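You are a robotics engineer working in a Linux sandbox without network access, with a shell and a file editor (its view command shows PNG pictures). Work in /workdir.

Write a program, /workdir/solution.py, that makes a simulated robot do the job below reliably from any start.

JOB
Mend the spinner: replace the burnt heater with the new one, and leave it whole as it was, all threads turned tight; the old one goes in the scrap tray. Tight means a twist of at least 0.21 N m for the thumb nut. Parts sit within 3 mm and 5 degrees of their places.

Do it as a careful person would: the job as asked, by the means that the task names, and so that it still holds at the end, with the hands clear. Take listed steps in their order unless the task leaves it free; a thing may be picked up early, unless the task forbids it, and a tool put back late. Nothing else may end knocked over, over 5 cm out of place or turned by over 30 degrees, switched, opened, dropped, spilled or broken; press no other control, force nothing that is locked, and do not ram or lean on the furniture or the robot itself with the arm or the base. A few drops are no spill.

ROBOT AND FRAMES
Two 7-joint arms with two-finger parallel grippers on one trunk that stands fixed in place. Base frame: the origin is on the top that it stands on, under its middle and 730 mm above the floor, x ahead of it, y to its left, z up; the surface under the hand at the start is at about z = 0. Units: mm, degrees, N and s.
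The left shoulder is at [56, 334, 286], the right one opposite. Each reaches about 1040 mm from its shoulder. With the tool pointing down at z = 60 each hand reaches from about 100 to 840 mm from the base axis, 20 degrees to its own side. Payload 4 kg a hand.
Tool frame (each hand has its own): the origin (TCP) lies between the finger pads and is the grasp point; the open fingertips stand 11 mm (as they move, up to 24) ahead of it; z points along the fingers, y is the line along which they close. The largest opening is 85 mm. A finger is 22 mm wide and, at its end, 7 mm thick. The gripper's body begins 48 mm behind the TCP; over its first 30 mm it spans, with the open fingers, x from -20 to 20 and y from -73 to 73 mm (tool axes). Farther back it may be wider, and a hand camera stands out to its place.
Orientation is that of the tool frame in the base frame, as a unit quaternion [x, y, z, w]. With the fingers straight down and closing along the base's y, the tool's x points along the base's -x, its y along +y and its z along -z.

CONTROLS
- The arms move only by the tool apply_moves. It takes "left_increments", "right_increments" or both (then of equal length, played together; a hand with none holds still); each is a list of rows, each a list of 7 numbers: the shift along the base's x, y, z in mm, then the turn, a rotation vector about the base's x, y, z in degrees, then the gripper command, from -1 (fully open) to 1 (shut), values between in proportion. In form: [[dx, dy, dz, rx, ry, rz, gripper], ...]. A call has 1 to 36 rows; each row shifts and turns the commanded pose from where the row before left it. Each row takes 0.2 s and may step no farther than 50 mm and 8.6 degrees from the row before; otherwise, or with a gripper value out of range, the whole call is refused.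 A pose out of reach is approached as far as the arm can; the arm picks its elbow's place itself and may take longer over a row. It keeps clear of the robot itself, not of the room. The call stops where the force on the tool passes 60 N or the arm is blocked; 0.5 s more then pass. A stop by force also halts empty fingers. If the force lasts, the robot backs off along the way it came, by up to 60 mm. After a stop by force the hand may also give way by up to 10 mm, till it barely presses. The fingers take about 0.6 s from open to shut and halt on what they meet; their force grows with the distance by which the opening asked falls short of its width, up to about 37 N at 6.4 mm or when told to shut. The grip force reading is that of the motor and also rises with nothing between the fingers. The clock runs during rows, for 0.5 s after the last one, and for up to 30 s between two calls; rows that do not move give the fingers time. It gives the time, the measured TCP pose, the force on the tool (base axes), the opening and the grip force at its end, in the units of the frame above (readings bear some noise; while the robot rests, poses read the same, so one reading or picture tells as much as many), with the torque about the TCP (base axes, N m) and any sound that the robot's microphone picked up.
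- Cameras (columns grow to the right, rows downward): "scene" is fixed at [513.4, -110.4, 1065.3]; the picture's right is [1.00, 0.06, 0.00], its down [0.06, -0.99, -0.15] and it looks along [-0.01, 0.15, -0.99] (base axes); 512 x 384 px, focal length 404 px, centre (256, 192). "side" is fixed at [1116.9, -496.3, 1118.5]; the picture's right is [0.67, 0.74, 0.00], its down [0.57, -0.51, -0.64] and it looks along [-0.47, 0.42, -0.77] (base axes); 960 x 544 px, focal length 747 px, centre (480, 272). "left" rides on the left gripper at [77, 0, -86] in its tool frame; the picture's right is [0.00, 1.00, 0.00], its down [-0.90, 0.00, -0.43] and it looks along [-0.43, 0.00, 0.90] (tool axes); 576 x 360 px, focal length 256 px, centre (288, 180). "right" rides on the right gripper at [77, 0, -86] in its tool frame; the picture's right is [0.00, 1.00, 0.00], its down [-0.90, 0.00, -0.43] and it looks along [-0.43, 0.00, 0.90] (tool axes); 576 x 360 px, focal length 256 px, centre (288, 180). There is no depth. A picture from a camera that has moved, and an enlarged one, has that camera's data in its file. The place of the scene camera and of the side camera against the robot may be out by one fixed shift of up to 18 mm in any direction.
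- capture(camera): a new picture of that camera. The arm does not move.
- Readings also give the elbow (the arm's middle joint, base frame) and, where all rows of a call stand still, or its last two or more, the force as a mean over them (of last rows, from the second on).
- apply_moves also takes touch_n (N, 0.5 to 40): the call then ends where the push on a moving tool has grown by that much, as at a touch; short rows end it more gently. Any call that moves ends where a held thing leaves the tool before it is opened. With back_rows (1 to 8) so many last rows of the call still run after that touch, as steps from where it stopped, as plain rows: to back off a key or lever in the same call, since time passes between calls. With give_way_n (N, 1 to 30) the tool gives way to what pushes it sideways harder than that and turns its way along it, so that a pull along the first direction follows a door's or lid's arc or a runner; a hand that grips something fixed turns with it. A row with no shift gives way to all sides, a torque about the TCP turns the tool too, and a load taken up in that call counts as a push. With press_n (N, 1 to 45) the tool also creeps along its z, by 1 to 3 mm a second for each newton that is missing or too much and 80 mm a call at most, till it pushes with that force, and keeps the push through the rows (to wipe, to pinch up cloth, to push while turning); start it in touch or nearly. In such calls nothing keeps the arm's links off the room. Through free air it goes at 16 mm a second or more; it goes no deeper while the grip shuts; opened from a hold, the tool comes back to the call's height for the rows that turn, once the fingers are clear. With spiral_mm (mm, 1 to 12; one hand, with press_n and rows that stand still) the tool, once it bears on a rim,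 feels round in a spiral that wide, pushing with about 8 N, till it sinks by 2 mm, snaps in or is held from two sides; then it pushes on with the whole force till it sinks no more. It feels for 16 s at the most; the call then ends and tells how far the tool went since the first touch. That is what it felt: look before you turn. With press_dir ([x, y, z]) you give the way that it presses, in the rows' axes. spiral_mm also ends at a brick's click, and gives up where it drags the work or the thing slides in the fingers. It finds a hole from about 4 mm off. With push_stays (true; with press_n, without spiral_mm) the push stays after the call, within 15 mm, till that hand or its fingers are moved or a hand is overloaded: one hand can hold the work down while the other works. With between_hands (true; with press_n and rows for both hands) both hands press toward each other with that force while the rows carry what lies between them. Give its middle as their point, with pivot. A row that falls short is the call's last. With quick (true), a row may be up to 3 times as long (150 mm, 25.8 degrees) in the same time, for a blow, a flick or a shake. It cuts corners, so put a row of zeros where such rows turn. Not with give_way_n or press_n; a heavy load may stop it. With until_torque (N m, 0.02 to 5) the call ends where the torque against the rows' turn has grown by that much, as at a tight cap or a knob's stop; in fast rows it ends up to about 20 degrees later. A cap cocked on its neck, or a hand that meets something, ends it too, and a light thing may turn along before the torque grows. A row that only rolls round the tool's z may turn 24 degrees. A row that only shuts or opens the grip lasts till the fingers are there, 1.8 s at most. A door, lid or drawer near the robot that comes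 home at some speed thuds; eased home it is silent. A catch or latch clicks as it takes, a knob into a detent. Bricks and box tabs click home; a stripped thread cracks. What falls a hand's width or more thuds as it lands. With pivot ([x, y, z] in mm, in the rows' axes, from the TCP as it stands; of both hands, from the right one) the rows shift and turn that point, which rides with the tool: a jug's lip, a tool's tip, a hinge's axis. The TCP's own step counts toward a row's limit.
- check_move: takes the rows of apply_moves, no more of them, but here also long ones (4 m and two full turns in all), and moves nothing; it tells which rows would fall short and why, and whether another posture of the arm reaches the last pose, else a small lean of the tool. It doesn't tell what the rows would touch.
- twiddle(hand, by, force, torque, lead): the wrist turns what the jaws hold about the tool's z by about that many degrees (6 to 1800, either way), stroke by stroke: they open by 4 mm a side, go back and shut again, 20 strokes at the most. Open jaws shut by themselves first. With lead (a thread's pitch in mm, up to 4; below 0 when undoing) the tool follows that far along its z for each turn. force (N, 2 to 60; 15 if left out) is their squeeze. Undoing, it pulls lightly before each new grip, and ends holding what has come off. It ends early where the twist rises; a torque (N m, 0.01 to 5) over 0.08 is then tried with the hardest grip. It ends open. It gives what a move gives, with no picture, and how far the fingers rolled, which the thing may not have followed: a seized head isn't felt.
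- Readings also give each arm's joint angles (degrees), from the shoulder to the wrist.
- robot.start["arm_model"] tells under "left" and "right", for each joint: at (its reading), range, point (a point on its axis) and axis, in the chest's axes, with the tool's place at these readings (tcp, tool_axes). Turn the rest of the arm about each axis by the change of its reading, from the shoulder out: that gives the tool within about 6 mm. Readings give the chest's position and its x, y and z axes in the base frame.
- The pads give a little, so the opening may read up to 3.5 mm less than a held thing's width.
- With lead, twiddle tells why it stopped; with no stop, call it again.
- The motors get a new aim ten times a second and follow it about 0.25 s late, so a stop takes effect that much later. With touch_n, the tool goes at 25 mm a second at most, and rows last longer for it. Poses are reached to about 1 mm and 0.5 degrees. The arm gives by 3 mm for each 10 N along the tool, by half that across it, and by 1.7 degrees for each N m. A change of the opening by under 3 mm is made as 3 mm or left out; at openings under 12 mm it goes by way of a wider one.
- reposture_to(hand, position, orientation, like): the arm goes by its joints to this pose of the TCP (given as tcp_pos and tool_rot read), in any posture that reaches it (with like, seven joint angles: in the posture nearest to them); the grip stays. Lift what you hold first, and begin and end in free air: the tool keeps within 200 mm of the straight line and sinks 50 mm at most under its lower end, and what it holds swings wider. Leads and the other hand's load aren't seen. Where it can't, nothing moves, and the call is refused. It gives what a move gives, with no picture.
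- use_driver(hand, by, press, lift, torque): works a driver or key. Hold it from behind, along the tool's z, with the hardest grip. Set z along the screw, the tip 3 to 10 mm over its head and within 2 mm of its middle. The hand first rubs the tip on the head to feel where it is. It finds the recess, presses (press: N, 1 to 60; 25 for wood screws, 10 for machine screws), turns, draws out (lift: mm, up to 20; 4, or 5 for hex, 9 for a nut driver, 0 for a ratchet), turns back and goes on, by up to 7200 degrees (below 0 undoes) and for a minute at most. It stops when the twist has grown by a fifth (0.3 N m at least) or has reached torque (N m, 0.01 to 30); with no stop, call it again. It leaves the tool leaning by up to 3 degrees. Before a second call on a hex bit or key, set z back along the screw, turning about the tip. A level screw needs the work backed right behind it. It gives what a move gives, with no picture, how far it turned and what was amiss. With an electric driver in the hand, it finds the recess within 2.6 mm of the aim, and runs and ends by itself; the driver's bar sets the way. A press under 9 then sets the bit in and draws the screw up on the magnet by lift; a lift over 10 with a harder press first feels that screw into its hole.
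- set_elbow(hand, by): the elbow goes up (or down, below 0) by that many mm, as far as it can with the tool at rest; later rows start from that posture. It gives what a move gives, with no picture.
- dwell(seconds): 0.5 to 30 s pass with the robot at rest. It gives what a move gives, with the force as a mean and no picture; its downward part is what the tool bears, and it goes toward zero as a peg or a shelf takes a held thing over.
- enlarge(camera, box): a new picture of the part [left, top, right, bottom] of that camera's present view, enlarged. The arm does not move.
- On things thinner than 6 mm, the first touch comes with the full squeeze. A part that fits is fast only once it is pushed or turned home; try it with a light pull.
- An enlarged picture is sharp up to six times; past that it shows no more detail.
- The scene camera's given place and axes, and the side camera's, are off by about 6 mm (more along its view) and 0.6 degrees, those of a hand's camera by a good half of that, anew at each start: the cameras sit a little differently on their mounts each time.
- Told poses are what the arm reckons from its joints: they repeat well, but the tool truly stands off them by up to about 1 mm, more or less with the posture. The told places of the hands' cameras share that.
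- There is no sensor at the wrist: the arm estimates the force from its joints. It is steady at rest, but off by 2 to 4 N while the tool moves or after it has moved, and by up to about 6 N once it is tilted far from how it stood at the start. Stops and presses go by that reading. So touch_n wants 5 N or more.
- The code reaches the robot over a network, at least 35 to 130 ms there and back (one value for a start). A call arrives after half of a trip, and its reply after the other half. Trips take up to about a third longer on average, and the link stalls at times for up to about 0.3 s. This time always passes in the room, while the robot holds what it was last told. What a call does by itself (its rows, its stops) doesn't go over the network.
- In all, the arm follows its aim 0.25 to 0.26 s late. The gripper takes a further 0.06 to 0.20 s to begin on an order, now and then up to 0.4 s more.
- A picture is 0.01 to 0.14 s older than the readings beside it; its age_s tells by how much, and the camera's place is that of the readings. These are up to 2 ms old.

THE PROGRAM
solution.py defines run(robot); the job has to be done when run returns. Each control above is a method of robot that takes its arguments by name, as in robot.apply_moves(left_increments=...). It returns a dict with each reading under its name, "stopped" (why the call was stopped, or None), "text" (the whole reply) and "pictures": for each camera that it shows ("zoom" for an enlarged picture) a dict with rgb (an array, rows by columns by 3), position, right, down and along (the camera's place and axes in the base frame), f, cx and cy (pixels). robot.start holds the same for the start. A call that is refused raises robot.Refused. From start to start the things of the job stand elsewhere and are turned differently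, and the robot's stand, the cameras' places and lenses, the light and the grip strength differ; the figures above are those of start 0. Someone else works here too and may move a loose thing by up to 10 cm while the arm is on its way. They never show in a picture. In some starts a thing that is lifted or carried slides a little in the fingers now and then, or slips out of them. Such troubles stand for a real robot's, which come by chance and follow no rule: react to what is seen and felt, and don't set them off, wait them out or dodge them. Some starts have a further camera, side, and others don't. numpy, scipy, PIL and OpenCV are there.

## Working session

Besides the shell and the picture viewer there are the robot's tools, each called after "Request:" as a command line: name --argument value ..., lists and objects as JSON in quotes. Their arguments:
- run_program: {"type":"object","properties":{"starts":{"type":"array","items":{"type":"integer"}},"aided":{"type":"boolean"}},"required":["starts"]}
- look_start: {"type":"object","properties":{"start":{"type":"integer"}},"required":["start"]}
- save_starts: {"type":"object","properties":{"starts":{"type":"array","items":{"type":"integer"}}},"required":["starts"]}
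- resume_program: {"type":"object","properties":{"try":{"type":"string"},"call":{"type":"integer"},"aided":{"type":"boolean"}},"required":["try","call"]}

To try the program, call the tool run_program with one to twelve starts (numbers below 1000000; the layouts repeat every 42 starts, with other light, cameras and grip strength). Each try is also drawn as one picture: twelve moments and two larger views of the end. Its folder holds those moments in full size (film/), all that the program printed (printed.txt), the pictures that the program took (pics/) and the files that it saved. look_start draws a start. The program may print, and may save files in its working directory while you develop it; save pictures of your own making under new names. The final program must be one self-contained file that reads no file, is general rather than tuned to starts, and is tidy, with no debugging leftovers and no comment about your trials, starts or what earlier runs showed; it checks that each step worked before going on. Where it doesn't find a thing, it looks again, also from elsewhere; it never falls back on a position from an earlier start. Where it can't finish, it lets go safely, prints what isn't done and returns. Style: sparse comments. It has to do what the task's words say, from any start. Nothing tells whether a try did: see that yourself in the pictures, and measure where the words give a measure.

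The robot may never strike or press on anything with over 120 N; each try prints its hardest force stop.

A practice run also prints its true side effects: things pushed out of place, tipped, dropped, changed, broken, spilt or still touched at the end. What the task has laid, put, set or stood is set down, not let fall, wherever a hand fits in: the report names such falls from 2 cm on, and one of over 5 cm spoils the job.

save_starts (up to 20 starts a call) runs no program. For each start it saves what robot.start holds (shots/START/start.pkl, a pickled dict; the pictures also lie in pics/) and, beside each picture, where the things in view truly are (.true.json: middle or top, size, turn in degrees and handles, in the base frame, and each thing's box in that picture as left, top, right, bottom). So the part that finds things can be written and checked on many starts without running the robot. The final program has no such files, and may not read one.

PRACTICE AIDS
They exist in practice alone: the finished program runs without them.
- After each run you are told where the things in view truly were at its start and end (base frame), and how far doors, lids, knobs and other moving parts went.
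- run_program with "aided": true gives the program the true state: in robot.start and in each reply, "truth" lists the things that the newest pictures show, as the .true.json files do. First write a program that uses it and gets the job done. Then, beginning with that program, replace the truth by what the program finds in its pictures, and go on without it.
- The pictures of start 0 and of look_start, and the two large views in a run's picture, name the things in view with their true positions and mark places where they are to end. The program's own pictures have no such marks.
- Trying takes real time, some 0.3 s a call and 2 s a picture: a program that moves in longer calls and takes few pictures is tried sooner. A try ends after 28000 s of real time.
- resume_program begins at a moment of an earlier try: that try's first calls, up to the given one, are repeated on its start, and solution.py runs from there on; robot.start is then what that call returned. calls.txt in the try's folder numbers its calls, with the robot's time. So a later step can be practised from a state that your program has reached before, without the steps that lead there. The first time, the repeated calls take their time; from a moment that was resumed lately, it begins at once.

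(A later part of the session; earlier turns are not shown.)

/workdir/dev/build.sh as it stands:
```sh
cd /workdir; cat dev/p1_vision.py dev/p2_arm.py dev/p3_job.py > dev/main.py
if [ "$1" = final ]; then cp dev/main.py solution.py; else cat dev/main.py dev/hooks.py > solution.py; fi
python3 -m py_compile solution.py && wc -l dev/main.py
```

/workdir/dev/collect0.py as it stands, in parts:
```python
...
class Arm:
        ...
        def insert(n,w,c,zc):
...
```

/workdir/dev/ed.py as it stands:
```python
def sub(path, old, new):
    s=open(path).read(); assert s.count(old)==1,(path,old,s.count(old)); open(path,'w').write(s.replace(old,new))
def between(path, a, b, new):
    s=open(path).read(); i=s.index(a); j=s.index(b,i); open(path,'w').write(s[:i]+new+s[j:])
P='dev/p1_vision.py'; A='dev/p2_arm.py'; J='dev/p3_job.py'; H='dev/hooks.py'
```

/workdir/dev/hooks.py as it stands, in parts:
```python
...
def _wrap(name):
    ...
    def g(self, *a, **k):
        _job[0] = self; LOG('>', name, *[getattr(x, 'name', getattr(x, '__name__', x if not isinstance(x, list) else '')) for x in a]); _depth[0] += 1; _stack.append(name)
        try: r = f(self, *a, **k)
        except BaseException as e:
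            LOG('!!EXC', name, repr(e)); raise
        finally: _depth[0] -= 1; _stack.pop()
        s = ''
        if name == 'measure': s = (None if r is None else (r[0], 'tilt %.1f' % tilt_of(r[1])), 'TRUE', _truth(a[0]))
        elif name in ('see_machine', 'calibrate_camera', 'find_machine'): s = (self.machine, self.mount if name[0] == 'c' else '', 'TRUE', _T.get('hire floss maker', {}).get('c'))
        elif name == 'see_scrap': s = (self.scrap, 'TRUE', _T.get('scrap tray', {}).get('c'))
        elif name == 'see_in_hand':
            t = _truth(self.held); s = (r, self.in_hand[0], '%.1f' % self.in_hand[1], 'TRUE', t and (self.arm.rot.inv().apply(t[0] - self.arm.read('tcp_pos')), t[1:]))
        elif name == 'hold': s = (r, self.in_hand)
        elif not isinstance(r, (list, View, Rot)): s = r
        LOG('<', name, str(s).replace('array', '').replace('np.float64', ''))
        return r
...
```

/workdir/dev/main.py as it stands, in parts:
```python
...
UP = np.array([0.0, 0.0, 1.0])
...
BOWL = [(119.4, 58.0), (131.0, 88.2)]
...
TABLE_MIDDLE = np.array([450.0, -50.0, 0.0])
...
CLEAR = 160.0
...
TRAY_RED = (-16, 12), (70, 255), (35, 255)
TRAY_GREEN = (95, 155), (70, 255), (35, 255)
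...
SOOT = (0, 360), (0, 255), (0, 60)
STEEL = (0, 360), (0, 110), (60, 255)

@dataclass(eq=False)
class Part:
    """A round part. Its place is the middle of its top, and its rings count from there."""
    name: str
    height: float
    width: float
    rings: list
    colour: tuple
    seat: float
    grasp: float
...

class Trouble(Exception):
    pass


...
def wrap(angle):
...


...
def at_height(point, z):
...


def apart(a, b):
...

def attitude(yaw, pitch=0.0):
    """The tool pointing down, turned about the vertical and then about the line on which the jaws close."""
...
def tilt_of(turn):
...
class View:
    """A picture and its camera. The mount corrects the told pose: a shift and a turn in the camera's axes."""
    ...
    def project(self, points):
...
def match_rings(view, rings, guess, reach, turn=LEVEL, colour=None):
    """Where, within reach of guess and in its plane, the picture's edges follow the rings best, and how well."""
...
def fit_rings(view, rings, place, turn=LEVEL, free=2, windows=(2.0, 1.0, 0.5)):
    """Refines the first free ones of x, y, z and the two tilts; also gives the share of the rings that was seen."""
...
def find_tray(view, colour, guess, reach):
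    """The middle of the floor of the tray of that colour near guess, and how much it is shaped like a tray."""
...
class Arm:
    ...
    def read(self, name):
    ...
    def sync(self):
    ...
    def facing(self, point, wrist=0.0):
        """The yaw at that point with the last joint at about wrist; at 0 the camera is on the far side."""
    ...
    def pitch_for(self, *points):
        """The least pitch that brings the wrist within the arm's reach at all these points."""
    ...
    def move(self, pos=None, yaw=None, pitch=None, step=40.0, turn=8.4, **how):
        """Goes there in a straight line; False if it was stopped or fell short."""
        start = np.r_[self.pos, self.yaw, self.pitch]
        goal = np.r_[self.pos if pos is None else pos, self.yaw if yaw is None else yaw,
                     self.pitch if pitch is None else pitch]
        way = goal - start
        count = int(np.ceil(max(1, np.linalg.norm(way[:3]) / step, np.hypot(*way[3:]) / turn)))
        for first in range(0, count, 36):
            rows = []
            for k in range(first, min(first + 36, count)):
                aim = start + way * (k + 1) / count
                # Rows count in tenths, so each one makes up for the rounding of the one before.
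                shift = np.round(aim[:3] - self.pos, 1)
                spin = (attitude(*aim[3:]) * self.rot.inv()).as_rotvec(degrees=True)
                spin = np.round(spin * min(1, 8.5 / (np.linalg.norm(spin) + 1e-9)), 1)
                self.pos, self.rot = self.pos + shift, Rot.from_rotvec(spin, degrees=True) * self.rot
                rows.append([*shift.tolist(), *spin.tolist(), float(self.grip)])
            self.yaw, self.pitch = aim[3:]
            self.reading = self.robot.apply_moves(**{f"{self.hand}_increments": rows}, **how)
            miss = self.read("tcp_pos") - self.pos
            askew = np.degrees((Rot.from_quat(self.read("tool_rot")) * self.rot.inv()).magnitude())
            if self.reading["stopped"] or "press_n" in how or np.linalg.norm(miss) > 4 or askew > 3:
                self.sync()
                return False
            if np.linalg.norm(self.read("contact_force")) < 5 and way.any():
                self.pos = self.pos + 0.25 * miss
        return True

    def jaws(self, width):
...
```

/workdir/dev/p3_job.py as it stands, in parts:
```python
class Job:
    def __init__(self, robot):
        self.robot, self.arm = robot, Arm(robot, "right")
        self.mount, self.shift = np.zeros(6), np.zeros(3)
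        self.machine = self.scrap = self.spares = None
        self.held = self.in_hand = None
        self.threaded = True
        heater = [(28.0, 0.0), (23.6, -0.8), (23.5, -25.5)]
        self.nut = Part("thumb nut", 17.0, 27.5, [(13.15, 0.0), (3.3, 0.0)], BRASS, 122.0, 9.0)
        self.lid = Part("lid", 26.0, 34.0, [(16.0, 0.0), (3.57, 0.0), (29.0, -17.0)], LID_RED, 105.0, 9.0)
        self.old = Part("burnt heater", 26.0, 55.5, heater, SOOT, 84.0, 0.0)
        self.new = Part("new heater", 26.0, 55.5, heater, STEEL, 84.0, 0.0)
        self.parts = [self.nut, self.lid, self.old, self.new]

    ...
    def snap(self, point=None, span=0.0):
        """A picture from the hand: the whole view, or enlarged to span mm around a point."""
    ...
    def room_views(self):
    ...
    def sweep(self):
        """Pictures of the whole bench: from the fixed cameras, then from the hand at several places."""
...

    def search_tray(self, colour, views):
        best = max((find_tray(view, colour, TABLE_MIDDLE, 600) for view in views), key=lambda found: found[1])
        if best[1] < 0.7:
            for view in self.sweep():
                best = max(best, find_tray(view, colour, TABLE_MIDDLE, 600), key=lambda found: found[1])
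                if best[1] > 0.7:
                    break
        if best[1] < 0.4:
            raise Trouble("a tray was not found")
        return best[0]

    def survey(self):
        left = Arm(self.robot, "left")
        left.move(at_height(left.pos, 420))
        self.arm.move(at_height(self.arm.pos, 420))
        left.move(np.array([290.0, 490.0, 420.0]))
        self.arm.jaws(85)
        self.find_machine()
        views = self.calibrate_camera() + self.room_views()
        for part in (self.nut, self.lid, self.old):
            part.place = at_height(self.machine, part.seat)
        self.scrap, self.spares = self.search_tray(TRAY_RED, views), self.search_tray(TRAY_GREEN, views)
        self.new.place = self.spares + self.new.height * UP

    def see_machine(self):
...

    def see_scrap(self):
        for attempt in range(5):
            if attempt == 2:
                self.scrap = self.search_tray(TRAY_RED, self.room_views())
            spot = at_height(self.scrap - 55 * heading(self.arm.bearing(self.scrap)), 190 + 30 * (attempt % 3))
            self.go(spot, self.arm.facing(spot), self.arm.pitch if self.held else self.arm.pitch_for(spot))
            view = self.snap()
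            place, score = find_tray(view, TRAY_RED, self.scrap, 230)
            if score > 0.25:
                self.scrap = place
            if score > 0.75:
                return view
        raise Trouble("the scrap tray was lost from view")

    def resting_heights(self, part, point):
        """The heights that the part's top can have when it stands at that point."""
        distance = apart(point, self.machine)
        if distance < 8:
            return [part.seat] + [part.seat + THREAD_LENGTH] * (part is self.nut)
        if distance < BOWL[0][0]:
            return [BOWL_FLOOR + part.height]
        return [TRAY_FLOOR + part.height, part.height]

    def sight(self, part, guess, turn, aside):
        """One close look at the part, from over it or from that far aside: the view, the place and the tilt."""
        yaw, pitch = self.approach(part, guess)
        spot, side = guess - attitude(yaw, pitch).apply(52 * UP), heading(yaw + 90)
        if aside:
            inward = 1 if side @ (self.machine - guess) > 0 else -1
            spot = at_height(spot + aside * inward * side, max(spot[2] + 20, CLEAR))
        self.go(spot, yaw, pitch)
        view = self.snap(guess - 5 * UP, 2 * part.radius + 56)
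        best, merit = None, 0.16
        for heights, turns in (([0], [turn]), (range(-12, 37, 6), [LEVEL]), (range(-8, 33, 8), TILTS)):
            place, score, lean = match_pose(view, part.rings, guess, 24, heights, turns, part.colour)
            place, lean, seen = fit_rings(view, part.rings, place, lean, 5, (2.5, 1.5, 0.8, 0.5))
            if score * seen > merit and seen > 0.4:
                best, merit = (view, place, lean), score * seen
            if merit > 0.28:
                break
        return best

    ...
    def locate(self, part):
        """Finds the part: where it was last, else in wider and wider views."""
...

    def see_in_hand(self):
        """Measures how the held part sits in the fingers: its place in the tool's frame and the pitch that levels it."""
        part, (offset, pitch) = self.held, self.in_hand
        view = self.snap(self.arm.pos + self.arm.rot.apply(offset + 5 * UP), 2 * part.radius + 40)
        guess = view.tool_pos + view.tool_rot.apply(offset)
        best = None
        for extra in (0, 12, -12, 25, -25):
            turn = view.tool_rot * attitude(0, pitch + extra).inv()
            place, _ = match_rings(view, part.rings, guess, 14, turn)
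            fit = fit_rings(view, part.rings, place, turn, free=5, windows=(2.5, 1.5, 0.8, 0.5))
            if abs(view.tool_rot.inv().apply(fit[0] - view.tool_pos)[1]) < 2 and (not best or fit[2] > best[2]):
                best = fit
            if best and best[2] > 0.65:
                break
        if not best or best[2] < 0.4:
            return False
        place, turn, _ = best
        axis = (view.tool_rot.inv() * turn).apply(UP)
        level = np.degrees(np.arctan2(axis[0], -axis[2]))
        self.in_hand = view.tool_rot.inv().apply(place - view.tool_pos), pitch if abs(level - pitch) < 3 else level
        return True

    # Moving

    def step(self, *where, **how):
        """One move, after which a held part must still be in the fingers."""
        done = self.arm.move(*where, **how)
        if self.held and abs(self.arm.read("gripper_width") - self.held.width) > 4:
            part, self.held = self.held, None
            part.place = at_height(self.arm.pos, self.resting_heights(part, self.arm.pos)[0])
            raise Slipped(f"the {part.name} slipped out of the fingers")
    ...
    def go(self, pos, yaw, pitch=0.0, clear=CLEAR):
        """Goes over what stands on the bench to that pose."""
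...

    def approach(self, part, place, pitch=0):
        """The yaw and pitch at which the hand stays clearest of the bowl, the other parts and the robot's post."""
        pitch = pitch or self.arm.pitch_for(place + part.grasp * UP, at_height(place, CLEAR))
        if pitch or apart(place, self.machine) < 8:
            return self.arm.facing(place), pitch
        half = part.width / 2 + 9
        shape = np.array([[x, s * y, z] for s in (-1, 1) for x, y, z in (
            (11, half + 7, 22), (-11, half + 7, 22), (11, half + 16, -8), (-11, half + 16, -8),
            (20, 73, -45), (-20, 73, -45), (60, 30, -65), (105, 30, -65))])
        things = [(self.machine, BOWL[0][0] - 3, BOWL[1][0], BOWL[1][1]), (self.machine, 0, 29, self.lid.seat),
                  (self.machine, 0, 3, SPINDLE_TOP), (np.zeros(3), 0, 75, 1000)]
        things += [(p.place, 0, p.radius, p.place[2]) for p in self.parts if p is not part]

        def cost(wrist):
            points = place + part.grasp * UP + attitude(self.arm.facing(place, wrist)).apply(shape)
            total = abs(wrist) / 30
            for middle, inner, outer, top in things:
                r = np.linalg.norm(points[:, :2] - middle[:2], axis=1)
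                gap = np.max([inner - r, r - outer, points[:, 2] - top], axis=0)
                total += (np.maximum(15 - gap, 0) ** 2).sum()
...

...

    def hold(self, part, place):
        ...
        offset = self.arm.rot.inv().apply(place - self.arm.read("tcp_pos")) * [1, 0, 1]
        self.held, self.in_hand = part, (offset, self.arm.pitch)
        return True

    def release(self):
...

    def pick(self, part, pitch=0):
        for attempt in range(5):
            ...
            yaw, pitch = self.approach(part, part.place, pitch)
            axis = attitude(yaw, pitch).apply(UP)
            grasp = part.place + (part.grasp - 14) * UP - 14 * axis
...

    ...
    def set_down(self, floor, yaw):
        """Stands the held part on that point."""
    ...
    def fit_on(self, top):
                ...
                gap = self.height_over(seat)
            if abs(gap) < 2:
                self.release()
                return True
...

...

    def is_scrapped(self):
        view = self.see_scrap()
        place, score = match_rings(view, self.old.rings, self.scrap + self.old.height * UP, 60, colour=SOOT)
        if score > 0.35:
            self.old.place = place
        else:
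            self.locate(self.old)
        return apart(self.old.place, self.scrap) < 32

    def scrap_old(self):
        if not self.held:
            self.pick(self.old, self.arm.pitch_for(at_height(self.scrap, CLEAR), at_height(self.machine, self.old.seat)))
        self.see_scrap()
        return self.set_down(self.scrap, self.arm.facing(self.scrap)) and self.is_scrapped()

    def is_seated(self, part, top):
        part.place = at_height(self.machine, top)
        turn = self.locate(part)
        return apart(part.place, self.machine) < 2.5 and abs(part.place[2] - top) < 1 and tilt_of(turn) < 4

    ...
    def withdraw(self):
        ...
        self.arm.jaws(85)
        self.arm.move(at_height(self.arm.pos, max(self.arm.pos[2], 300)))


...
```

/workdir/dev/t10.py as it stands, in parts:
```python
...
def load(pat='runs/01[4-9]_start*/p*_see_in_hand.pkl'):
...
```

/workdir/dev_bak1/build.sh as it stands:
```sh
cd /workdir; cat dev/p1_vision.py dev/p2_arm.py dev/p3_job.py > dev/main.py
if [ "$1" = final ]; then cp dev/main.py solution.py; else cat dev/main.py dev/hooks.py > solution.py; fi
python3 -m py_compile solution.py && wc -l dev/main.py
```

```bash
cd /workdir && rm -rf dev_bak2 && cp -r dev dev_bak2 && python3 - <<'EOF'
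exec(open('dev/ed.py').read())
sub(P,'''class Trouble(Exception):''','''@dataclass(eq=False)
class Tray:
    """Its place is the middle of its floor."""
    name: str
    colour: tuple
    place: np.ndarray = None


class Trouble(Exception):''')
sub(A,'''            if self.reading["stopped"] or "press_n" in how or np.linalg.norm(miss) > 4 or askew > 3:
                self.sync()
                return False
            if np.linalg.norm(self.read("contact_force")) < 5 and way.any():
''','''            free = np.linalg.norm(self.read("contact_force")) < 5
            if self.reading["stopped"] or "press_n" in how or free and (np.linalg.norm(miss) > 4 or askew > 3):
                self.sync()
                return False
            if free and way.any():
''')
sub(J,'''        self.machine = self.scrap = self.spares = None
        self.held = self.in_hand = None
''','''        self.machine = self.held = self.as_taken = self.in_hand = None
        self.scrap, self.spares = Tray("scrap tray", TRAY_RED), Tray("spares tray", TRAY_GREEN)
''')
sub(J,'heater = [(28.0, 0.0), (23.6, -0.8), (23.5, -25.5)]','heater = [(28.0, -0.2), (24.3, 0.3), (23.5, -0.7), (23.5, -24.9)]')
between(J,'    def search_tray','    def survey','''    def search_tray(self, tray, views):
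        def best_of(views):
            return max((find_tray(view, tray.colour, TABLE_MIDDLE, 600) for view in views), key=lambda found: found[1])

        best = best_of(views)
        if best[1] < 0.7:
            for view in self.sweep():
                best = max(best, best_of([view]), key=lambda found: found[1])
                if best[1] > 0.7:
                    break
        if best[1] < 0.4:
            raise Trouble(f"the {tray.name} was not found")
        tray.place = best[0]

''')
sub(J,'''        self.scrap, self.spares = self.search_tray(TRAY_RED, views), self.search_tray(TRAY_GREEN, views)
        self.new.place = self.spares + self.new.height * UP
''','''        for tray in (self.scrap, self.spares):
            self.search_tray(tray, views)
        self.new.place = self.spares.place + self.new.height * UP
''')
between(J,'    def see_scrap','    def resting_heights','''    def see_tray(self, tray):
        """Measures the tray's place anew, from where neither the fingers nor a held part hide it."""
        for attempt in range(6):
            if attempt == 3:
                self.search_tray(tray, self.room_views())
            yaw = self.arm.facing(tray.place)
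            pitch = self.arm.pitch if self.held else self.arm.pitch_for(at_height(tray.place, CLEAR))
            self.go(tray.place - attitude(yaw, pitch).apply([40, 0, 280 + 25 * (attempt % 3)]), yaw, pitch)
            place, score = find_tray(self.snap(), tray.colour, tray.place, 230)
            if score > 0.25:
                tray.place = place
            if score > 0.78 - 0.03 * attempt:
                return
        raise Trouble(f"the {tray.name} was lost from view")

''')
between(J,'    def see_in_hand','    # Moving','''    def see_in_hand(self):
        """Measures how the held part sits in the fingers: its place in the tool's frame and the pitch that levels it."""
        part, (offset, pitch) = self.held, self.as_taken
        view = self.snap(self.arm.pos + self.arm.rot.apply(offset + 5 * UP), 2 * part.radius + 40)
        taken = view.tool_pos + view.tool_rot.apply(offset)
        best, merit = None, 0.3
        for extra in (0, 12, -12, 25, -25):
            turn = view.tool_rot * attitude(0, pitch + extra).inv()
            for drop in range(-3, 19, 3):
                place, _ = match_rings(view, part.rings, taken - drop * UP, 8, turn)
                place, lean, seen = fit_rings(view, part.rings, place, turn, free=5)
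                # Of two like fits, a slide downward is the likelier one.
                score = seen - 0.02 * (apart(place, taken) + max(place[2] - taken[2], 0))
                if score > merit and abs(view.tool_rot.inv().apply(place - taken)[1]) < 3:
                    best, merit = (place, lean), score
            if merit > 0.5:
                break
        if not best:
            return False
        axis = (view.tool_rot.inv() * best[1]).apply(UP)
        level = np.degrees(np.arctan2(axis[0], -axis[2]))
        self.in_hand = view.tool_rot.inv().apply(best[0] - view.tool_pos), pitch if abs(level - pitch) < 3 else level
        return True

''')
between(J,'    def approach','        half = part.width','''    def approach(self, part, place, pitch=0, tried=()):
        """The yaw and pitch at which the hand stays clearest of other things, and apart from the yaws tried."""
        pitch = pitch or self.arm.pitch_for(place + part.grasp * UP, at_height(place, CLEAR))
        if pitch or apart(place, self.machine) < 8:
            return self.arm.facing(place), pitch
''')
sub(J,'''            points = place + part.grasp * UP + attitude(self.arm.facing(place, wrist)).apply(shape)
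            total = abs(wrist) / 30
''','''            yaw = self.arm.facing(place, wrist)
            points = place + part.grasp * UP + attitude(yaw).apply(shape)
            total = abs(wrist) / 30 + sum(300 for other in tried if abs(wrap(2 * (yaw - other))) < 70)
''')
sub(J,'''        self.held, self.in_hand = part, (offset, self.arm.pitch)
''','''        self.held, self.as_taken = part, (offset, self.arm.pitch)
        self.in_hand = self.as_taken
''')
between(J,'    def pick','            axis = attitude','''    def centre_in_tray(self, heater):
        """Slides a heater away from its tray's walls with the shut fingers in its bore; False if there is no need."""
        tray = min((self.scrap, self.spares), key=lambda tray: apart(tray.place, heater.place))
        if apart(heater.place, tray.place) < 14 or apart(heater.place, self.machine) < BOWL[0][0]:
            return False
        self.see_tray(tray)
        distance = apart(heater.place, tray.place)
        if not 14 < distance < 65:
            return False
        way = at_height(tray.place - heater.place, 0) / distance
        yaw, pitch = self.approach(heater, tray.place + heater.height * UP)
        inside = heater.place - attitude(yaw, pitch).apply(12 * UP)
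        self.arm.jaws(0)
        self.go(inside + 35 * UP, yaw, pitch)
        if self.step(inside, step=5, touch_n=8):
            self.step(inside + (distance + 12) * way, step=5, touch_n=10)
            self.step(self.arm.pos - 8 * way)
            heater.place = at_height(self.arm.pos + heater.place - inside, heater.place[2])
        self.step(self.arm.pos + 50 * UP)
        return True

    def pick(self, part, pitch=0):
        tried = []
        for _ in range(6):
            self.locate(part)
            if part in (self.old, self.new) and self.centre_in_tray(part):
                self.locate(part)
            yaw, pitch = self.approach(part, part.place, pitch, tried[1:])
            tried.append(yaw)
''')
sub(J,'''            if abs(gap) < 2:
                self.release()''','''            if abs(gap) < 2 + 1.5 * attempt:
                self.release()''')
between(J,'    def is_scrapped','    def is_seated','''    def is_scrapped(self):
        self.see_tray(self.scrap)
        top = self.scrap.place + self.old.height * UP
        place, score = match_rings(self.snap(top, 170), self.old.rings, top, 50, colour=SOOT)
        if score > 0.3:
            self.old.place = place
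            if apart(place, top) < 25:
                return True
        return tilt_of(self.locate(self.old)) < 6 and apart(self.old.place, top) < 60

    def scrap_old(self):
        tray, old = self.scrap, self.old
        if not self.held:
            self.pick(old, self.arm.pitch_for(at_height(tray.place, CLEAR), at_height(self.machine, old.seat)))
        self.see_tray(tray)
        return self.set_down(tray.place, self.arm.facing(tray.place)) and self.is_scrapped()

''')
sub(J,'max(self.arm.pos[2], 300)','max(self.arm.pos[2], 220)')
sub(H,"elif name == 'see_scrap': s = (self.scrap, 'TRUE', _T.get('scrap tray', {}).get('c'))","elif name == 'see_tray': s = (a[0].place, 'TRUE', _T.get(a[0].name, {}).get('c'))")
EOF
sh dev/build.sh; cat dev/sum.py; grep -n "see_scrap" dev/*.py | head
```

```text
931 dev/main.py
import sys,re,glob,os,numpy as np
for d in sys.argv[1:]:
    L=open(d+'/log.txt').read().split('\n')
    calls=[l for l in L if re.match(r'\s*#\d+',l)]
    cnt=lambda k:sum(1 for l in L if l.strip().startswith('> '+k))
    num=lambda s:np.array([float(x) for x in re.findall(r'-?\d+\.?\d*',s)])
    err=[0]; gaps=[]; slid=[]; last=None
    ev=[]
    for l in L:
        s=l.strip()
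        if s.startswith('< measure (((') and 'None' not in s:
            v=num(s); e=np.abs(v[:3]-v[4:7]).max()
            err.append(e)
            if e>1.6 or v[3]>0: ev.append(s)
        if s.startswith('< lower'): gaps.append(round(float(s.split()[2]),1))
        if s.startswith('< hold (True'): last=num(s)
        if s.startswith('< see_in_hand (True'):
            v=num(s)
            if last is not None and (np.abs(v[:4]-last[:4]).max()>1.8 or len(v)>7 and (v[7]>2 or np.abs(v[:3]-v[4:7]).max()>1.6)): ev.append('slid %s -> %s'%(last,v[:8]))
        if '!!' in s and 'favour box' not in s: ev.append(s)
        if re.match(r'< (measure \(None|see_in_hand \(False|hold \(False|fit_on False|set_down False|assemble False|scrap_old False|is_tight False|is_seated False|is_scrapped False|tighten False)',s): ev.append(s)
        elif s.startswith('#') and re.search(r"sound|heard|thud|crack|right hand out|blocked|left the|leaves",s): ev.append(re.sub(r"\[\"right joints allow[^\"]*\",?",'',re.sub(r' J \[[^]]*\]','',s)))
        elif s.startswith('. calibrate worst') and float(s.split()[-1])>1.2: ev.append(s)
    print(os.path.basename(d.rstrip('/')), *calls[-1].split()[:2], 'meas',cnt('measure'),'err %.1f'%max(err),'scrap',cnt('see_scrap'),'pick',cnt('pick'),'gaps',[g for g in gaps if abs(g)>1.2], open(d+'/printed.txt').read().strip()[:120].replace('\n',' | ').replace('The spinner is mended.','OK'))
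    for e in ev[:14]: print('    ',re.sub(' +',' ',e)[:230])
dev/sum.py:24:    print(os.path.basename(d.rstrip('/')), *calls[-1].split()[:2], 'meas',cnt('measure'),'err %.1f'%max(err),'scrap',cnt('see_scrap'),'pick',cnt('pick'),'gaps',[g for g in gaps if abs(g)>1.2], open(d+'/printed.txt').read().strip()[:120].replace('\n',' | ').replace('The spinner is mended.','OK'))
```

```bash
cd /workdir && sed -i "s/cnt('see_scrap')/cnt('see_tray')/; s/'scrap',/'tray',/; s/is_scrapped False|/is_scrapped False|centre_in_tray True|/" dev/sum.py && cat > dev/t13.py <<'EOF'
import sys,pickle,glob
sys.path.insert(0,'dev')
from main import *
np.set_printoptions(precision=1,suppress=True,linewidth=200)
H0=[(28.0,0.0),(23.6,-0.8),(23.5,-25.5)]
H3=[(28.0, -0.2), (24.3, 0.3), (23.5, -0.7), (23.5, -24.9)]
H4=[(28.0, -0.5), (24.3, 0.0), (23.5, -1.0), (23.5, -25.2)]
for name,col in (('new heater',STEEL),('burnt heater',SOOT)):
    data=[]; wide=[]
    for f in sorted(glob.glob('runs/01[56]_start*/p*_measure.pkl')+glob.glob('runs/01[56]_start*/p*_see_scrap.pkl')+glob.glob('runs/01[56]_start*/p*_locate.pkl')):
        d=pickle.load(open(f,'rb'))
        t=[x for x in d['truth'] if x['name']==name]
        if not t or d['held']: continue
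        c=np.array(t[0]['centre'])+[0,0,13]
        v=View(d['pic'],d['mount'],d['shift'])
        if any(x['name']=='spinner lid' and np.linalg.norm(np.array(x['centre'])-c)<15 for x in d['truth']): continue
        if 'measure' in f:
            if np.linalg.norm(v.project(c[None])[0]-np.array(v.rgb.shape[1::-1])/2)<50: data.append((f,v,c))
        elif np.all(np.abs(v.project(c[None])[0]-[288,130])<[200,90]): wide.append((f,v,c))
    for rings in (H0,H3,H4):
        E=[]
        for f,v,c in data:
            p,s=match_rings(v,rings,c+[1,-1,0],24,colour=col)
            p5,turn,seen=fit_rings(v,rings,p,free=5,windows=(2.5,1.5,.8,.5))
            p2,_,_=fit_rings(v,rings,at_height(p5,c[2]),windows=(1.5,.8,.5))
            E.append([p5[2]-c[2],tilt_of(turn),apart(p2,c),s,seen,s*seen])
        e=np.array(E); print(name,len(e),'mean',np.round(e.mean(0),2).tolist(),'min',np.round(e.min(0),2).tolist(),'max',np.round(e.max(0),1)[:3].tolist())
        W=[]
        for f,v,c in wide:
            p,s=match_rings(v,rings,c+[10,-10,0],150,colour=col); W.append([apart(p,c),s])
        W=np.array(W); print('   wide',len(W),np.round(W.max(0),2).tolist(),np.round(W.min(0),2).tolist())
EOF
python3 dev/t13.py
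```

```text
new heater 71 mean [-0.41, 1.21, 0.73, 0.65, 0.73, 0.49] min [-2.27, 0.21, 0.11, 0.42, 0.5, 0.25] max [0.9, 4.8, 1.8]
   wide 1 [2.62, 0.84] [2.62, 0.84]
new heater 71 mean [0.19, 0.55, 0.73, 0.68, 0.75, 0.52] min [-1.1, 0.01, 0.14, 0.46, 0.55, 0.28] max [1.1, 3.5, 1.8]
   wide 1 [2.62, 0.85] [2.62, 0.85]
new heater 71 mean [0.5, 0.55, 0.75, 0.68, 0.75, 0.51] min [-0.82, 0.01, 0.09, 0.46, 0.56, 0.3] max [1.4, 3.4, 1.8]
   wide 1 [2.62, 0.85] [2.62, 0.85]
burnt heater 34 mean [-0.85, 2.3, 0.69, 0.55, 0.58, 0.32] min [-1.85, 0.25, 0.15, 0.46, 0.44, 0.21] max [0.2, 4.7, 1.8]
   wide 29 [2.02, 0.85] [0.06, 0.53]
burnt heater 34 mean [-0.58, 0.91, 0.72, 0.55, 0.55, 0.3] min [-2.43, 0.12, 0.08, 0.45, 0.35, 0.16] max [0.2, 3.5, 2.5]
   wide 29 [2.02, 0.8] [0.06, 0.45]
burnt heater 34 mean [-0.28, 0.91, 0.74, 0.55, 0.55, 0.3] min [-2.13, 0.09, 0.06, 0.46, 0.35, 0.16] max [0.5, 3.5, 2.1]
   wide 29 [2.02, 0.81] [0.06, 0.46]
```

```bash
cd /workdir && python3 - <<'EOF'
exec(open('dev/ed.py').read())
sub(J,'heater = [(28.0, -0.2), (24.3, 0.3), (23.5, -0.7), (23.5, -24.9)]','heater = [(28.0, -0.5), (24.3, 0.0), (23.5, -1.0), (23.5, -25.2)]')
sub(J,'best, merit = None, 0.16','best, merit = None, 0.14')
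sub(J,'if score * seen > merit and seen > 0.4:','if score * seen > merit and seen > 0.32:')
sub(J,'if merit > 0.28:','if merit > 0.24:')
EOF
sh dev/build.sh
```

```text
931 dev/main.py
```

Request:
run_program --starts '[6,10,14,37,17,19,21,23,24,25,26,28]' --aided true

```text
start 6: the program ran to its end; ended at 591 s after 309 calls; force stops 0; side effects: none; picture: runs/017_start6/film.png
truly, at the start (base frame, mm): hire floss maker middle [474.0, 19.0, 58.0], turned -24.0 degrees; new heater middle [188.0, 100.0, 17.0], turned -22.0 degrees; spinner lid middle [474.0, 19.0, 92.0], turned -24.0 degrees; thumb nut middle [474.0, 19.0, 114.0], turned -24.0 degrees; burnt heater middle [474.0, 19.0, 71.0], turned -24.0 degrees; scrap tray top [788.0, 93.0, 4.0], turned -3.0 degrees; favour jar lid middle [400.0, 315.0, 81.0], turned -180.0 degrees; kraft party bag middle [240.0, 315.0, 59.0]; favour jar middle [400.0, 315.0, 43.0], turned -180.0 degrees; spares tray middle [189.0, 104.0, 11.0], turned -22.0 degrees
truly, at the end (base frame, mm): hire floss maker middle [474.0, 19.0, 58.0], turned -24.0 degrees; new heater middle [475.0, 19.0, 71.0], turned -55.0 degrees; spinner lid middle [475.0, 19.0, 92.0], turned 174.0 degrees; thumb nut middle [474.0, 19.0, 113.0], turned 18.0 degrees; burnt heater middle [788.0, 93.0, 17.0], turned -36.0 degrees; scrap tray top [788.0, 93.0, 4.0], turned -3.0 degrees; scrap tray middle [788.0, 93.0, 11.0], turned -3.0 degrees; floss maker leaflet middle [740.0, 310.0, 133.0], turned -1.0 degrees; favour jar lid middle [400.0, 315.0, 81.0], turned -180.0 degrees; kraft party bag middle [240.0, 315.0, 59.0]; favour jar middle [400.0, 315.0, 43.0], turned -180.0 degrees
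the lid slipped out of the fingers
The spinner is mended.

start 10: the program ran to its end; ended at 458 s after 195 calls; force stops 0; side effects: none; picture: runs/017_start10/film.png
truly, at the start (base frame, mm): hire floss maker middle [315.0, -216.0, 58.0], turned -71.0 degrees; new heater middle [125.0, 100.0, 17.0], turned -35.0 degrees; spinner lid middle [315.0, -216.0, 92.0], turned -71.0 degrees; thumb nut middle [315.0, -216.0, 114.0], turned -71.0 degrees; burnt heater middle [315.0, -216.0, 71.0], turned -71.0 degrees; scrap tray top [588.0, -335.0, 4.0], turned -28.0 degrees; favour jar lid middle [506.0, 81.0, 81.0], turned 135.0 degrees; favour jar middle [506.0, 81.0, 43.0], turned 135.0 degrees; scrap tray middle [588.0, -335.0, 11.0], turned -28.0 degrees; kraft party bag middle [392.0, 194.0, 59.0]; floss maker leaflet middle [679.0, -138.0, 133.0], turned -46.0 degrees
truly, at the end (base frame, mm): hire floss maker middle [315.0, -216.0, 58.0], turned -71.0 degrees; new heater middle [125.0, 100.0, 17.0], turned -35.0 degrees; spinner lid middle [313.0, -233.0, 102.0], turned 162.0 degrees; thumb nut middle [339.0, -143.0, 58.0], turned 58.0 degrees; burnt heater middle [315.0, -217.0, 71.0], turned -71.0 degrees; scrap tray top [588.0, -335.0, 4.0], turned -28.0 degrees; basket middle [-382.0, 212.0, 50.0], turned 45.0 degrees; fruit chew bar middle [-278.0, 185.0, 10.0], turned 45.0 degrees; fruit chew bar middle [-315.0, 216.0, 10.0], turned 50.0 degrees; fruit chew bar middle [-347.0, 251.0, 10.0], turned 46.0 degrees; fruit chew bar middle [-386.0, 145.0, 10.0], turned 42.0 degrees; fruit chew bar middle [-355.0, 107.0, 10.0], turned 43.0 degrees; fruit chew bar middle [-419.0, 176.0, 10.0], turned 44.0 degrees; fruit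 chew bar middle [-381.0, 286.0, 10.0], turned 47.0 degrees; fruit chew bar middle [-452.0, 212.0, 10.0], turned 44.0 degrees; compliment pad middle [-170.0, 545.0, 7.0], turned 135.0 degrees
the lid slipped out of the fingers
Stopped: the lid was not found. Not done: take the lid off; put the burnt heater in the scrap tray; fit the new heater; put the lid on; screw the thumb nut tight; check the scrap tray.

start 14: the program ran to its end; ended at 557 s after 293 calls; force stops 0; side effects: none; picture: runs/017_start14/film.png
truly, at the start (base frame, mm): hire floss maker middle [506.0, -19.0, 58.0], turned 19.0 degrees; new heater middle [165.0, 59.0, 17.0], turned 1.0 degrees; spinner lid middle [506.0, -19.0, 92.0], turned 19.0 degrees; thumb nut middle [506.0, -19.0, 114.0], turned 19.0 degrees; burnt heater middle [506.0, -19.0, 71.0], turned 19.0 degrees; scrap tray top [775.0, 84.0, 4.0], turned 7.0 degrees; favour jar lid middle [400.0, 315.0, 81.0], turned -180.0 degrees; favour jar middle [400.0, 315.0, 43.0], turned -180.0 degrees; floss maker leaflet middle [721.0, 298.0, 133.0], turned -2.0 degrees; kraft party bag middle [240.0, 315.0, 59.0]
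truly, at the end (base frame, mm): hire floss maker middle [506.0, -20.0, 58.0], turned 19.0 degrees; new heater middle [505.0, -19.0, 71.0], turned -40.0 degrees; spinner lid middle [506.0, -20.0, 92.0], turned -146.0 degrees; thumb nut middle [506.0, -20.0, 113.0], turned 69.0 degrees; burnt heater middle [775.0, 84.0, 17.0], turned 15.0 degrees; scrap tray top [775.0, 84.0, 4.0], turned 7.0 degrees; scrap tray middle [775.0, 84.0, 11.0], turned 7.0 degrees; floss maker leaflet middle [721.0, 298.0, 133.0], turned -2.0 degrees; favour jar lid middle [400.0, 315.0, 81.0], turned -180.0 degrees; kraft party bag middle [240.0, 315.0, 59.0]; favour jar middle [400.0, 315.0, 43.0], turned -180.0 degrees
The spinner is mended.

start 37: the program ran to its end; ended at 591 s after 305 calls; force stops 0; side effects: none; picture: runs/017_start37/film.png
truly, at the start (base frame, mm): hire floss maker middle [474.0, 16.0, 58.0], turned 15.0 degrees; new heater middle [148.0, 18.0, 17.0], turned -4.0 degrees; spinner lid middle [474.0, 16.0, 92.0], turned 15.0 degrees; thumb nut middle [474.0, 16.0, 114.0], turned 15.0 degrees; burnt heater middle [474.0, 16.0, 71.0], turned 15.0 degrees; scrap tray top [811.0, 109.0, 4.0], turned 16.0 degrees; favour jar lid middle [400.0, 315.0, 81.0], turned -180.0 degrees; favour jar middle [400.0, 315.0, 43.0], turned -180.0 degrees; kraft party bag middle [240.0, 315.0, 59.0]; spares tray middle [148.0, 22.0, 11.0], turned -4.0 degrees
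truly, at the end (base frame, mm): hire floss maker middle [474.0, 17.0, 58.0], turned 15.0 degrees; new heater middle [474.0, 16.0, 71.0], turned -9.0 degrees; spinner lid middle [474.0, 17.0, 92.0], turned -147.0 degrees; thumb nut middle [474.0, 17.0, 113.0], turned 54.0 degrees; burnt heater middle [810.0, 109.0, 17.0], turned 6.0 degrees; scrap tray top [811.0, 109.0, 4.0], turned 16.0 degrees; scrap tray middle [811.0, 109.0, 11.0], turned 16.0 degrees; floss maker leaflet middle [779.0, 314.0, 133.0], turned 1.0 degrees; favour jar lid middle [400.0, 315.0, 81.0], turned -180.0 degrees; kraft party bag middle [240.0, 315.0, 59.0]; favour jar middle [400.0, 315.0, 43.0], turned -180.0 degrees
truly, parts that move: second chair seat turns from 0 (shut) to 360 (open) degrees: 0 at the start, 0 to 0 on the way, 0 at the end
The spinner is mended.

start 17: the program ran to its end; ended at 628 s after 324 calls; force stops 0; side effects: none; picture: runs/017_start17/film.png
truly, at the start (base frame, mm): hire floss maker middle [460.0, -42.0, 58.0], turned 1.0 degrees; new heater middle [162.0, 147.0, 17.0], turned -11.0 degrees; spinner lid middle [460.0, -42.0, 92.0], turned 1.0 degrees; thumb nut middle [460.0, -42.0, 114.0], turned 1.0 degrees; burnt heater middle [460.0, -42.0, 71.0], turned 1.0 degrees; scrap tray top [743.0, 52.0, 4.0], turned 2.0 degrees; favour jar lid middle [400.0, 315.0, 81.0], turned -180.0 degrees; favour jar middle [400.0, 315.0, 43.0], turned -180.0 degrees; floss maker leaflet middle [739.0, 309.0, 133.0], turned 1.0 degrees; kraft party bag middle [240.0, 315.0, 59.0]; scrap tray middle [743.0, 52.0, 11.0], turned 2.0 degrees
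truly, at the end (base frame, mm): hire floss maker middle [460.0, -42.0, 58.0], turned 1.0 degrees; new heater middle [459.0, -42.0, 71.0], turned -57.0 degrees; spinner lid middle [460.0, -42.0, 92.0], turned -162.0 degrees; thumb nut middle [460.0, -42.0, 113.0], turned 41.0 degrees; burnt heater middle [743.0, 53.0, 17.0], turned -5.0 degrees; scrap tray top [743.0, 52.0, 4.0], turned 2.0 degrees; scrap tray middle [743.0, 52.0, 11.0], turned 2.0 degrees; floss maker leaflet middle [739.0, 309.0, 133.0], turned 1.0 degrees; favour jar lid middle [400.0, 315.0, 81.0], turned -180.0 degrees; kraft party bag middle [240.0, 315.0, 59.0]; favour jar middle [400.0, 315.0, 43.0], turned -180.0 degrees
The spinner is mended.

start 19: the program ran to its end; ended at 579 s after 293 calls; force stops 0; side effects: none; picture: runs/017_start19/film.png
truly, at the start (base frame, mm): hire floss maker middle [435.0, 13.0, 58.0], turned -30.0 degrees; new heater middle [154.0, 65.0, 17.0], turned -7.0 degrees; spinner lid middle [435.0, 13.0, 92.0], turned -30.0 degrees; thumb nut middle [435.0, 13.0, 114.0], turned -30.0 degrees; burnt heater middle [435.0, 13.0, 71.0], turned -30.0 degrees; scrap tray top [769.0, 29.0, 4.0], turned -23.0 degrees; favour jar lid middle [400.0, 315.0, 81.0], turned -180.0 degrees; kraft party bag middle [240.0, 315.0, 59.0]; favour jar middle [400.0, 315.0, 43.0], turned -180.0 degrees; spares tray middle [155.0, 69.0, 11.0], turned -7.0 degrees
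truly, at the end (base frame, mm): hire floss maker middle [434.0, 13.0, 58.0], turned -30.0 degrees; new heater middle [434.0, 13.0, 71.0], turned -41.0 degrees; spinner lid middle [434.0, 13.0, 92.0], turned 166.0 degrees; thumb nut middle [434.0, 13.0, 113.0], turned 18.0 degrees; burnt heater middle [769.0, 29.0, 17.0], turned -48.0 degrees; scrap tray top [769.0, 29.0, 4.0], turned -23.0 degrees; scrap tray middle [769.0, 29.0, 11.0], turned -23.0 degrees; floss maker leaflet middle [768.0, 310.0, 133.0], turned 2.0 degrees; favour jar lid middle [400.0, 315.0, 81.0], turned -180.0 degrees; kraft party bag middle [240.0, 315.0, 59.0]; favour jar middle [400.0, 315.0, 43.0], turned -180.0 degrees
The spinner is mended.

start 21: the program ran to its end; ended at 593 s after 305 calls; force stops 0; side effects: none; picture: runs/017_start21/film.png
truly, at the start (base frame, mm): hire floss maker middle [493.0, -70.0, 58.0], turned 5.0 degrees; new heater middle [134.0, 138.0, 17.0], turned 15.0 degrees; spinner lid middle [493.0, -70.0, 92.0], turned 5.0 degrees; thumb nut middle [493.0, -70.0, 114.0], turned 5.0 degrees; burnt heater middle [493.0, -70.0, 71.0], turned 5.0 degrees; scrap tray top [814.0, 58.0, 4.0], turned -22.0 degrees; favour jar lid middle [400.0, 315.0, 81.0], turned -180.0 degrees; favour jar middle [400.0, 315.0, 43.0], turned -180.0 degrees; kraft party bag middle [240.0, 315.0, 59.0]
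truly, at the end (base frame, mm): hire floss maker middle [493.0, -70.0, 58.0], turned 5.0 degrees; new heater middle [494.0, -70.0, 71.0], turned -35.0 degrees; spinner lid middle [493.0, -70.0, 92.0], turned -160.0 degrees; thumb nut middle [493.0, -70.0, 113.0], turned 52.0 degrees; burnt heater middle [813.0, 58.0, 17.0], turned 1.0 degrees; scrap tray top [814.0, 58.0, 4.0], turned -22.0 degrees; scrap tray middle [814.0, 58.0, 11.0], turned -22.0 degrees; floss maker leaflet middle [775.0, 295.0, 133.0], turned 2.0 degrees; favour jar lid middle [400.0, 315.0, 81.0], turned -180.0 degrees; kraft party bag middle [240.0, 315.0, 59.0]; favour jar middle [400.0, 315.0, 43.0], turned -180.0 degrees
The spinner is mended.

start 23: the program ran to its end; ended at 579 s after 299 calls; force stops 0; side effects: none; picture: runs/017_start23/film.png
truly, at the start (base frame, mm): hire floss maker middle [481.0, 11.0, 58.0], turned -24.0 degrees; new heater middle [157.0, 78.0, 17.0], turned -21.0 degrees; spinner lid middle [481.0, 11.0, 92.0], turned -24.0 degrees; thumb nut middle [481.0, 11.0, 114.0], turned -24.0 degrees; burnt heater middle [481.0, 11.0, 71.0], turned -24.0 degrees; scrap tray top [794.0, 44.0, 4.0], turned -14.0 degrees; favour jar lid middle [400.0, 315.0, 81.0], turned -180.0 degrees; favour jar middle [400.0, 315.0, 43.0], turned -180.0 degrees; kraft party bag middle [240.0, 315.0, 59.0]
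truly, at the end (base frame, mm): hire floss maker middle [481.0, 11.0, 58.0], turned -24.0 degrees; new heater middle [481.0, 11.0, 71.0], turned -59.0 degrees; spinner lid middle [480.0, 11.0, 92.0], turned 170.0 degrees; thumb nut middle [481.0, 11.0, 113.0], turned -2.0 degrees; burnt heater middle [795.0, 43.0, 17.0], turned -37.0 degrees; scrap tray top [794.0, 44.0, 4.0], turned -14.0 degrees; scrap tray middle [794.0, 44.0, 11.0], turned -14.0 degrees; floss maker leaflet middle [796.0, 305.0, 133.0], turned -1.0 degrees; favour jar lid middle [400.0, 315.0, 81.0], turned -180.0 degrees; kraft party bag middle [240.0, 315.0, 59.0]; favour jar middle [400.0, 315.0, 43.0], turned -180.0 degrees
The spinner is mended.

start 24: the program ran to its end; ended at 562 s after 293 calls; force stops 0; side effects: none; picture: runs/017_start24/film.png
truly, at the start (base frame, mm): hire floss maker middle [434.0, -21.0, 58.0], turned 24.0 degrees; new heater middle [164.0, 49.0, 17.0], turned 8.0 degrees; spinner lid middle [434.0, -21.0, 92.0], turned 24.0 degrees; thumb nut middle [434.0, -21.0, 114.0], turned 24.0 degrees; burnt heater middle [434.0, -21.0, 71.0], turned 24.0 degrees; scrap tray top [734.0, 59.0, 4.0], turned -20.0 degrees; favour jar lid middle [400.0, 315.0, 81.0], turned -180.0 degrees; kraft party bag middle [240.0, 315.0, 59.0]; favour jar middle [400.0, 315.0, 43.0], turned -180.0 degrees; spares tray middle [164.0, 53.0, 11.0], turned 8.0 degrees
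truly, at the end (base frame, mm): hire floss maker middle [434.0, -21.0, 58.0], turned 24.0 degrees; new heater middle [434.0, -20.0, 71.0], turned -28.0 degrees; spinner lid middle [434.0, -20.0, 92.0], turned -139.0 degrees; thumb nut middle [434.0, -21.0, 113.0], turned 73.0 degrees; burnt heater middle [734.0, 60.0, 17.0], turned 15.0 degrees; scrap tray top [735.0, 59.0, 4.0], turned -20.0 degrees; scrap tray middle [735.0, 59.0, 11.0], turned -20.0 degrees; floss maker leaflet middle [667.0, 290.0, 133.0], turned -4.0 degrees; favour jar lid middle [400.0, 315.0, 81.0], turned -180.0 degrees; kraft party bag middle [240.0, 315.0, 59.0]; favour jar middle [400.0, 315.0, 43.0], turned -180.0 degrees
The spinner is mended.

start 25: the program ran to its end; ended at 564 s after 292 calls; force stops 0; side effects: none; picture: runs/017_start25/film.png
truly, at the start (base frame, mm): hire floss maker middle [470.0, -19.0, 58.0], turned -21.0 degrees; new heater middle [170.0, 34.0, 17.0], turned 12.0 degrees; spinner lid middle [470.0, -19.0, 92.0], turned -21.0 degrees; thumb nut middle [470.0, -19.0, 114.0], turned -21.0 degrees; burnt heater middle [470.0, -19.0, 71.0], turned -21.0 degrees; scrap tray top [799.0, 74.0, 4.0], turned 8.0 degrees; favour jar lid middle [400.0, 315.0, 81.0], turned -180.0 degrees; favour jar middle [400.0, 315.0, 43.0], turned -180.0 degrees; kraft party bag middle [240.0, 315.0, 59.0]; floss maker leaflet middle [724.0, 284.0, 133.0], turned 3.0 degrees
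truly, at the end (base frame, mm): hire floss maker middle [471.0, -19.0, 58.0], turned -21.0 degrees; new heater middle [471.0, -19.0, 71.0], turned -28.0 degrees; spinner lid middle [471.0, -19.0, 92.0], turned 172.0 degrees; thumb nut middle [471.0, -19.0, 113.0], turned 35.0 degrees; burnt heater middle [800.0, 75.0, 17.0], turned -29.0 degrees; scrap tray top [800.0, 75.0, 4.0], turned 8.0 degrees; scrap tray middle [800.0, 75.0, 11.0], turned 8.0 degrees; floss maker leaflet middle [724.0, 284.0, 133.0], turned 3.0 degrees; favour jar lid middle [400.0, 315.0, 81.0], turned -180.0 degrees; kraft party bag middle [240.0, 315.0, 59.0]; favour jar middle [400.0, 315.0, 43.0], turned -180.0 degrees
The spinner is mended.

start 26: the program ran to its end; ended at 571 s after 294 calls; force stops 0; side effects: none; picture: runs/017_start26/film.png
truly, at the start (base frame, mm): hire floss maker middle [473.0, -15.0, 58.0], turned -21.0 degrees; new heater middle [201.0, 135.0, 17.0], turned 18.0 degrees; spinner lid middle [473.0, -15.0, 92.0], turned -21.0 degrees; thumb nut middle [473.0, -15.0, 114.0], turned -21.0 degrees; burnt heater middle [473.0, -15.0, 71.0], turned -21.0 degrees; scrap tray top [742.0, 29.0, 4.0], turned -12.0 degrees; favour jar lid middle [400.0, 315.0, 81.0], turned -180.0 degrees; favour jar middle [400.0, 315.0, 43.0], turned -180.0 degrees; floss maker leaflet middle [705.0, 298.0, 133.0], turned -2.0 degrees; kraft party bag middle [240.0, 315.0, 59.0]; spares tray middle [200.0, 139.0, 11.0], turned 18.0 degrees
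truly, at the end (base frame, mm): hire floss maker middle [473.0, -14.0, 58.0], turned -21.0 degrees; new heater middle [473.0, -15.0, 71.0], turned -18.0 degrees; spinner lid middle [474.0, -14.0, 92.0], turned 174.0 degrees; thumb nut middle [473.0, -14.0, 113.0], turned 30.0 degrees; burnt heater middle [742.0, 30.0, 17.0], turned -30.0 degrees; scrap tray top [742.0, 29.0, 4.0], turned -12.0 degrees; scrap tray middle [742.0, 29.0, 11.0], turned -12.0 degrees; floss maker leaflet middle [705.0, 298.0, 133.0], turned -2.0 degrees; favour jar lid middle [400.0, 315.0, 81.0], turned -180.0 degrees; kraft party bag middle [240.0, 315.0, 59.0]; favour jar middle [400.0, 315.0, 43.0], turned -180.0 degrees
The spinner is mended.

start 28: the program ran to its end; ended at 600 s after 300 calls; force stops 0; side effects: none; picture: runs/017_start28/film.png
truly, at the start (base frame, mm): hire floss maker middle [485.0, -26.0, 58.0], turned 33.0 degrees; new heater middle [132.0, 146.0, 17.0], turned -20.0 degrees; spinner lid middle [485.0, -26.0, 92.0], turned 33.0 degrees; thumb nut middle [485.0, -26.0, 114.0], turned 33.0 degrees; burnt heater middle [485.0, -26.0, 71.0], turned 33.0 degrees; scrap tray top [798.0, 51.0, 4.0], turned -30.0 degrees; favour jar lid middle [400.0, 315.0, 81.0], turned -180.0 degrees; favour jar middle [400.0, 315.0, 43.0], turned -180.0 degrees; kraft party bag middle [240.0, 315.0, 59.0]; floss maker leaflet middle [664.0, 297.0, 133.0], turned 1.0 degrees
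truly, at the end (base frame, mm): hire floss maker middle [485.0, -26.0, 58.0], turned 33.0 degrees; new heater middle [485.0, -26.0, 71.0], turned -67.0 degrees; spinner lid middle [485.0, -26.0, 92.0], turned -132.0 degrees; thumb nut middle [485.0, -26.0, 113.0], turned 70.0 degrees; burnt heater middle [798.0, 50.0, 17.0], turned 24.0 degrees; scrap tray top [798.0, 51.0, 4.0], turned -30.0 degrees; scrap tray middle [798.0, 51.0, 11.0], turned -30.0 degrees; floss maker leaflet middle [664.0, 297.0, 133.0], turned 1.0 degrees; favour jar lid middle [400.0, 315.0, 81.0], turned -180.0 degrees; kraft party bag middle [240.0, 315.0, 59.0]; favour jar middle [400.0, 315.0, 43.0], turned -180.0 degrees
The spinner is mended.
```

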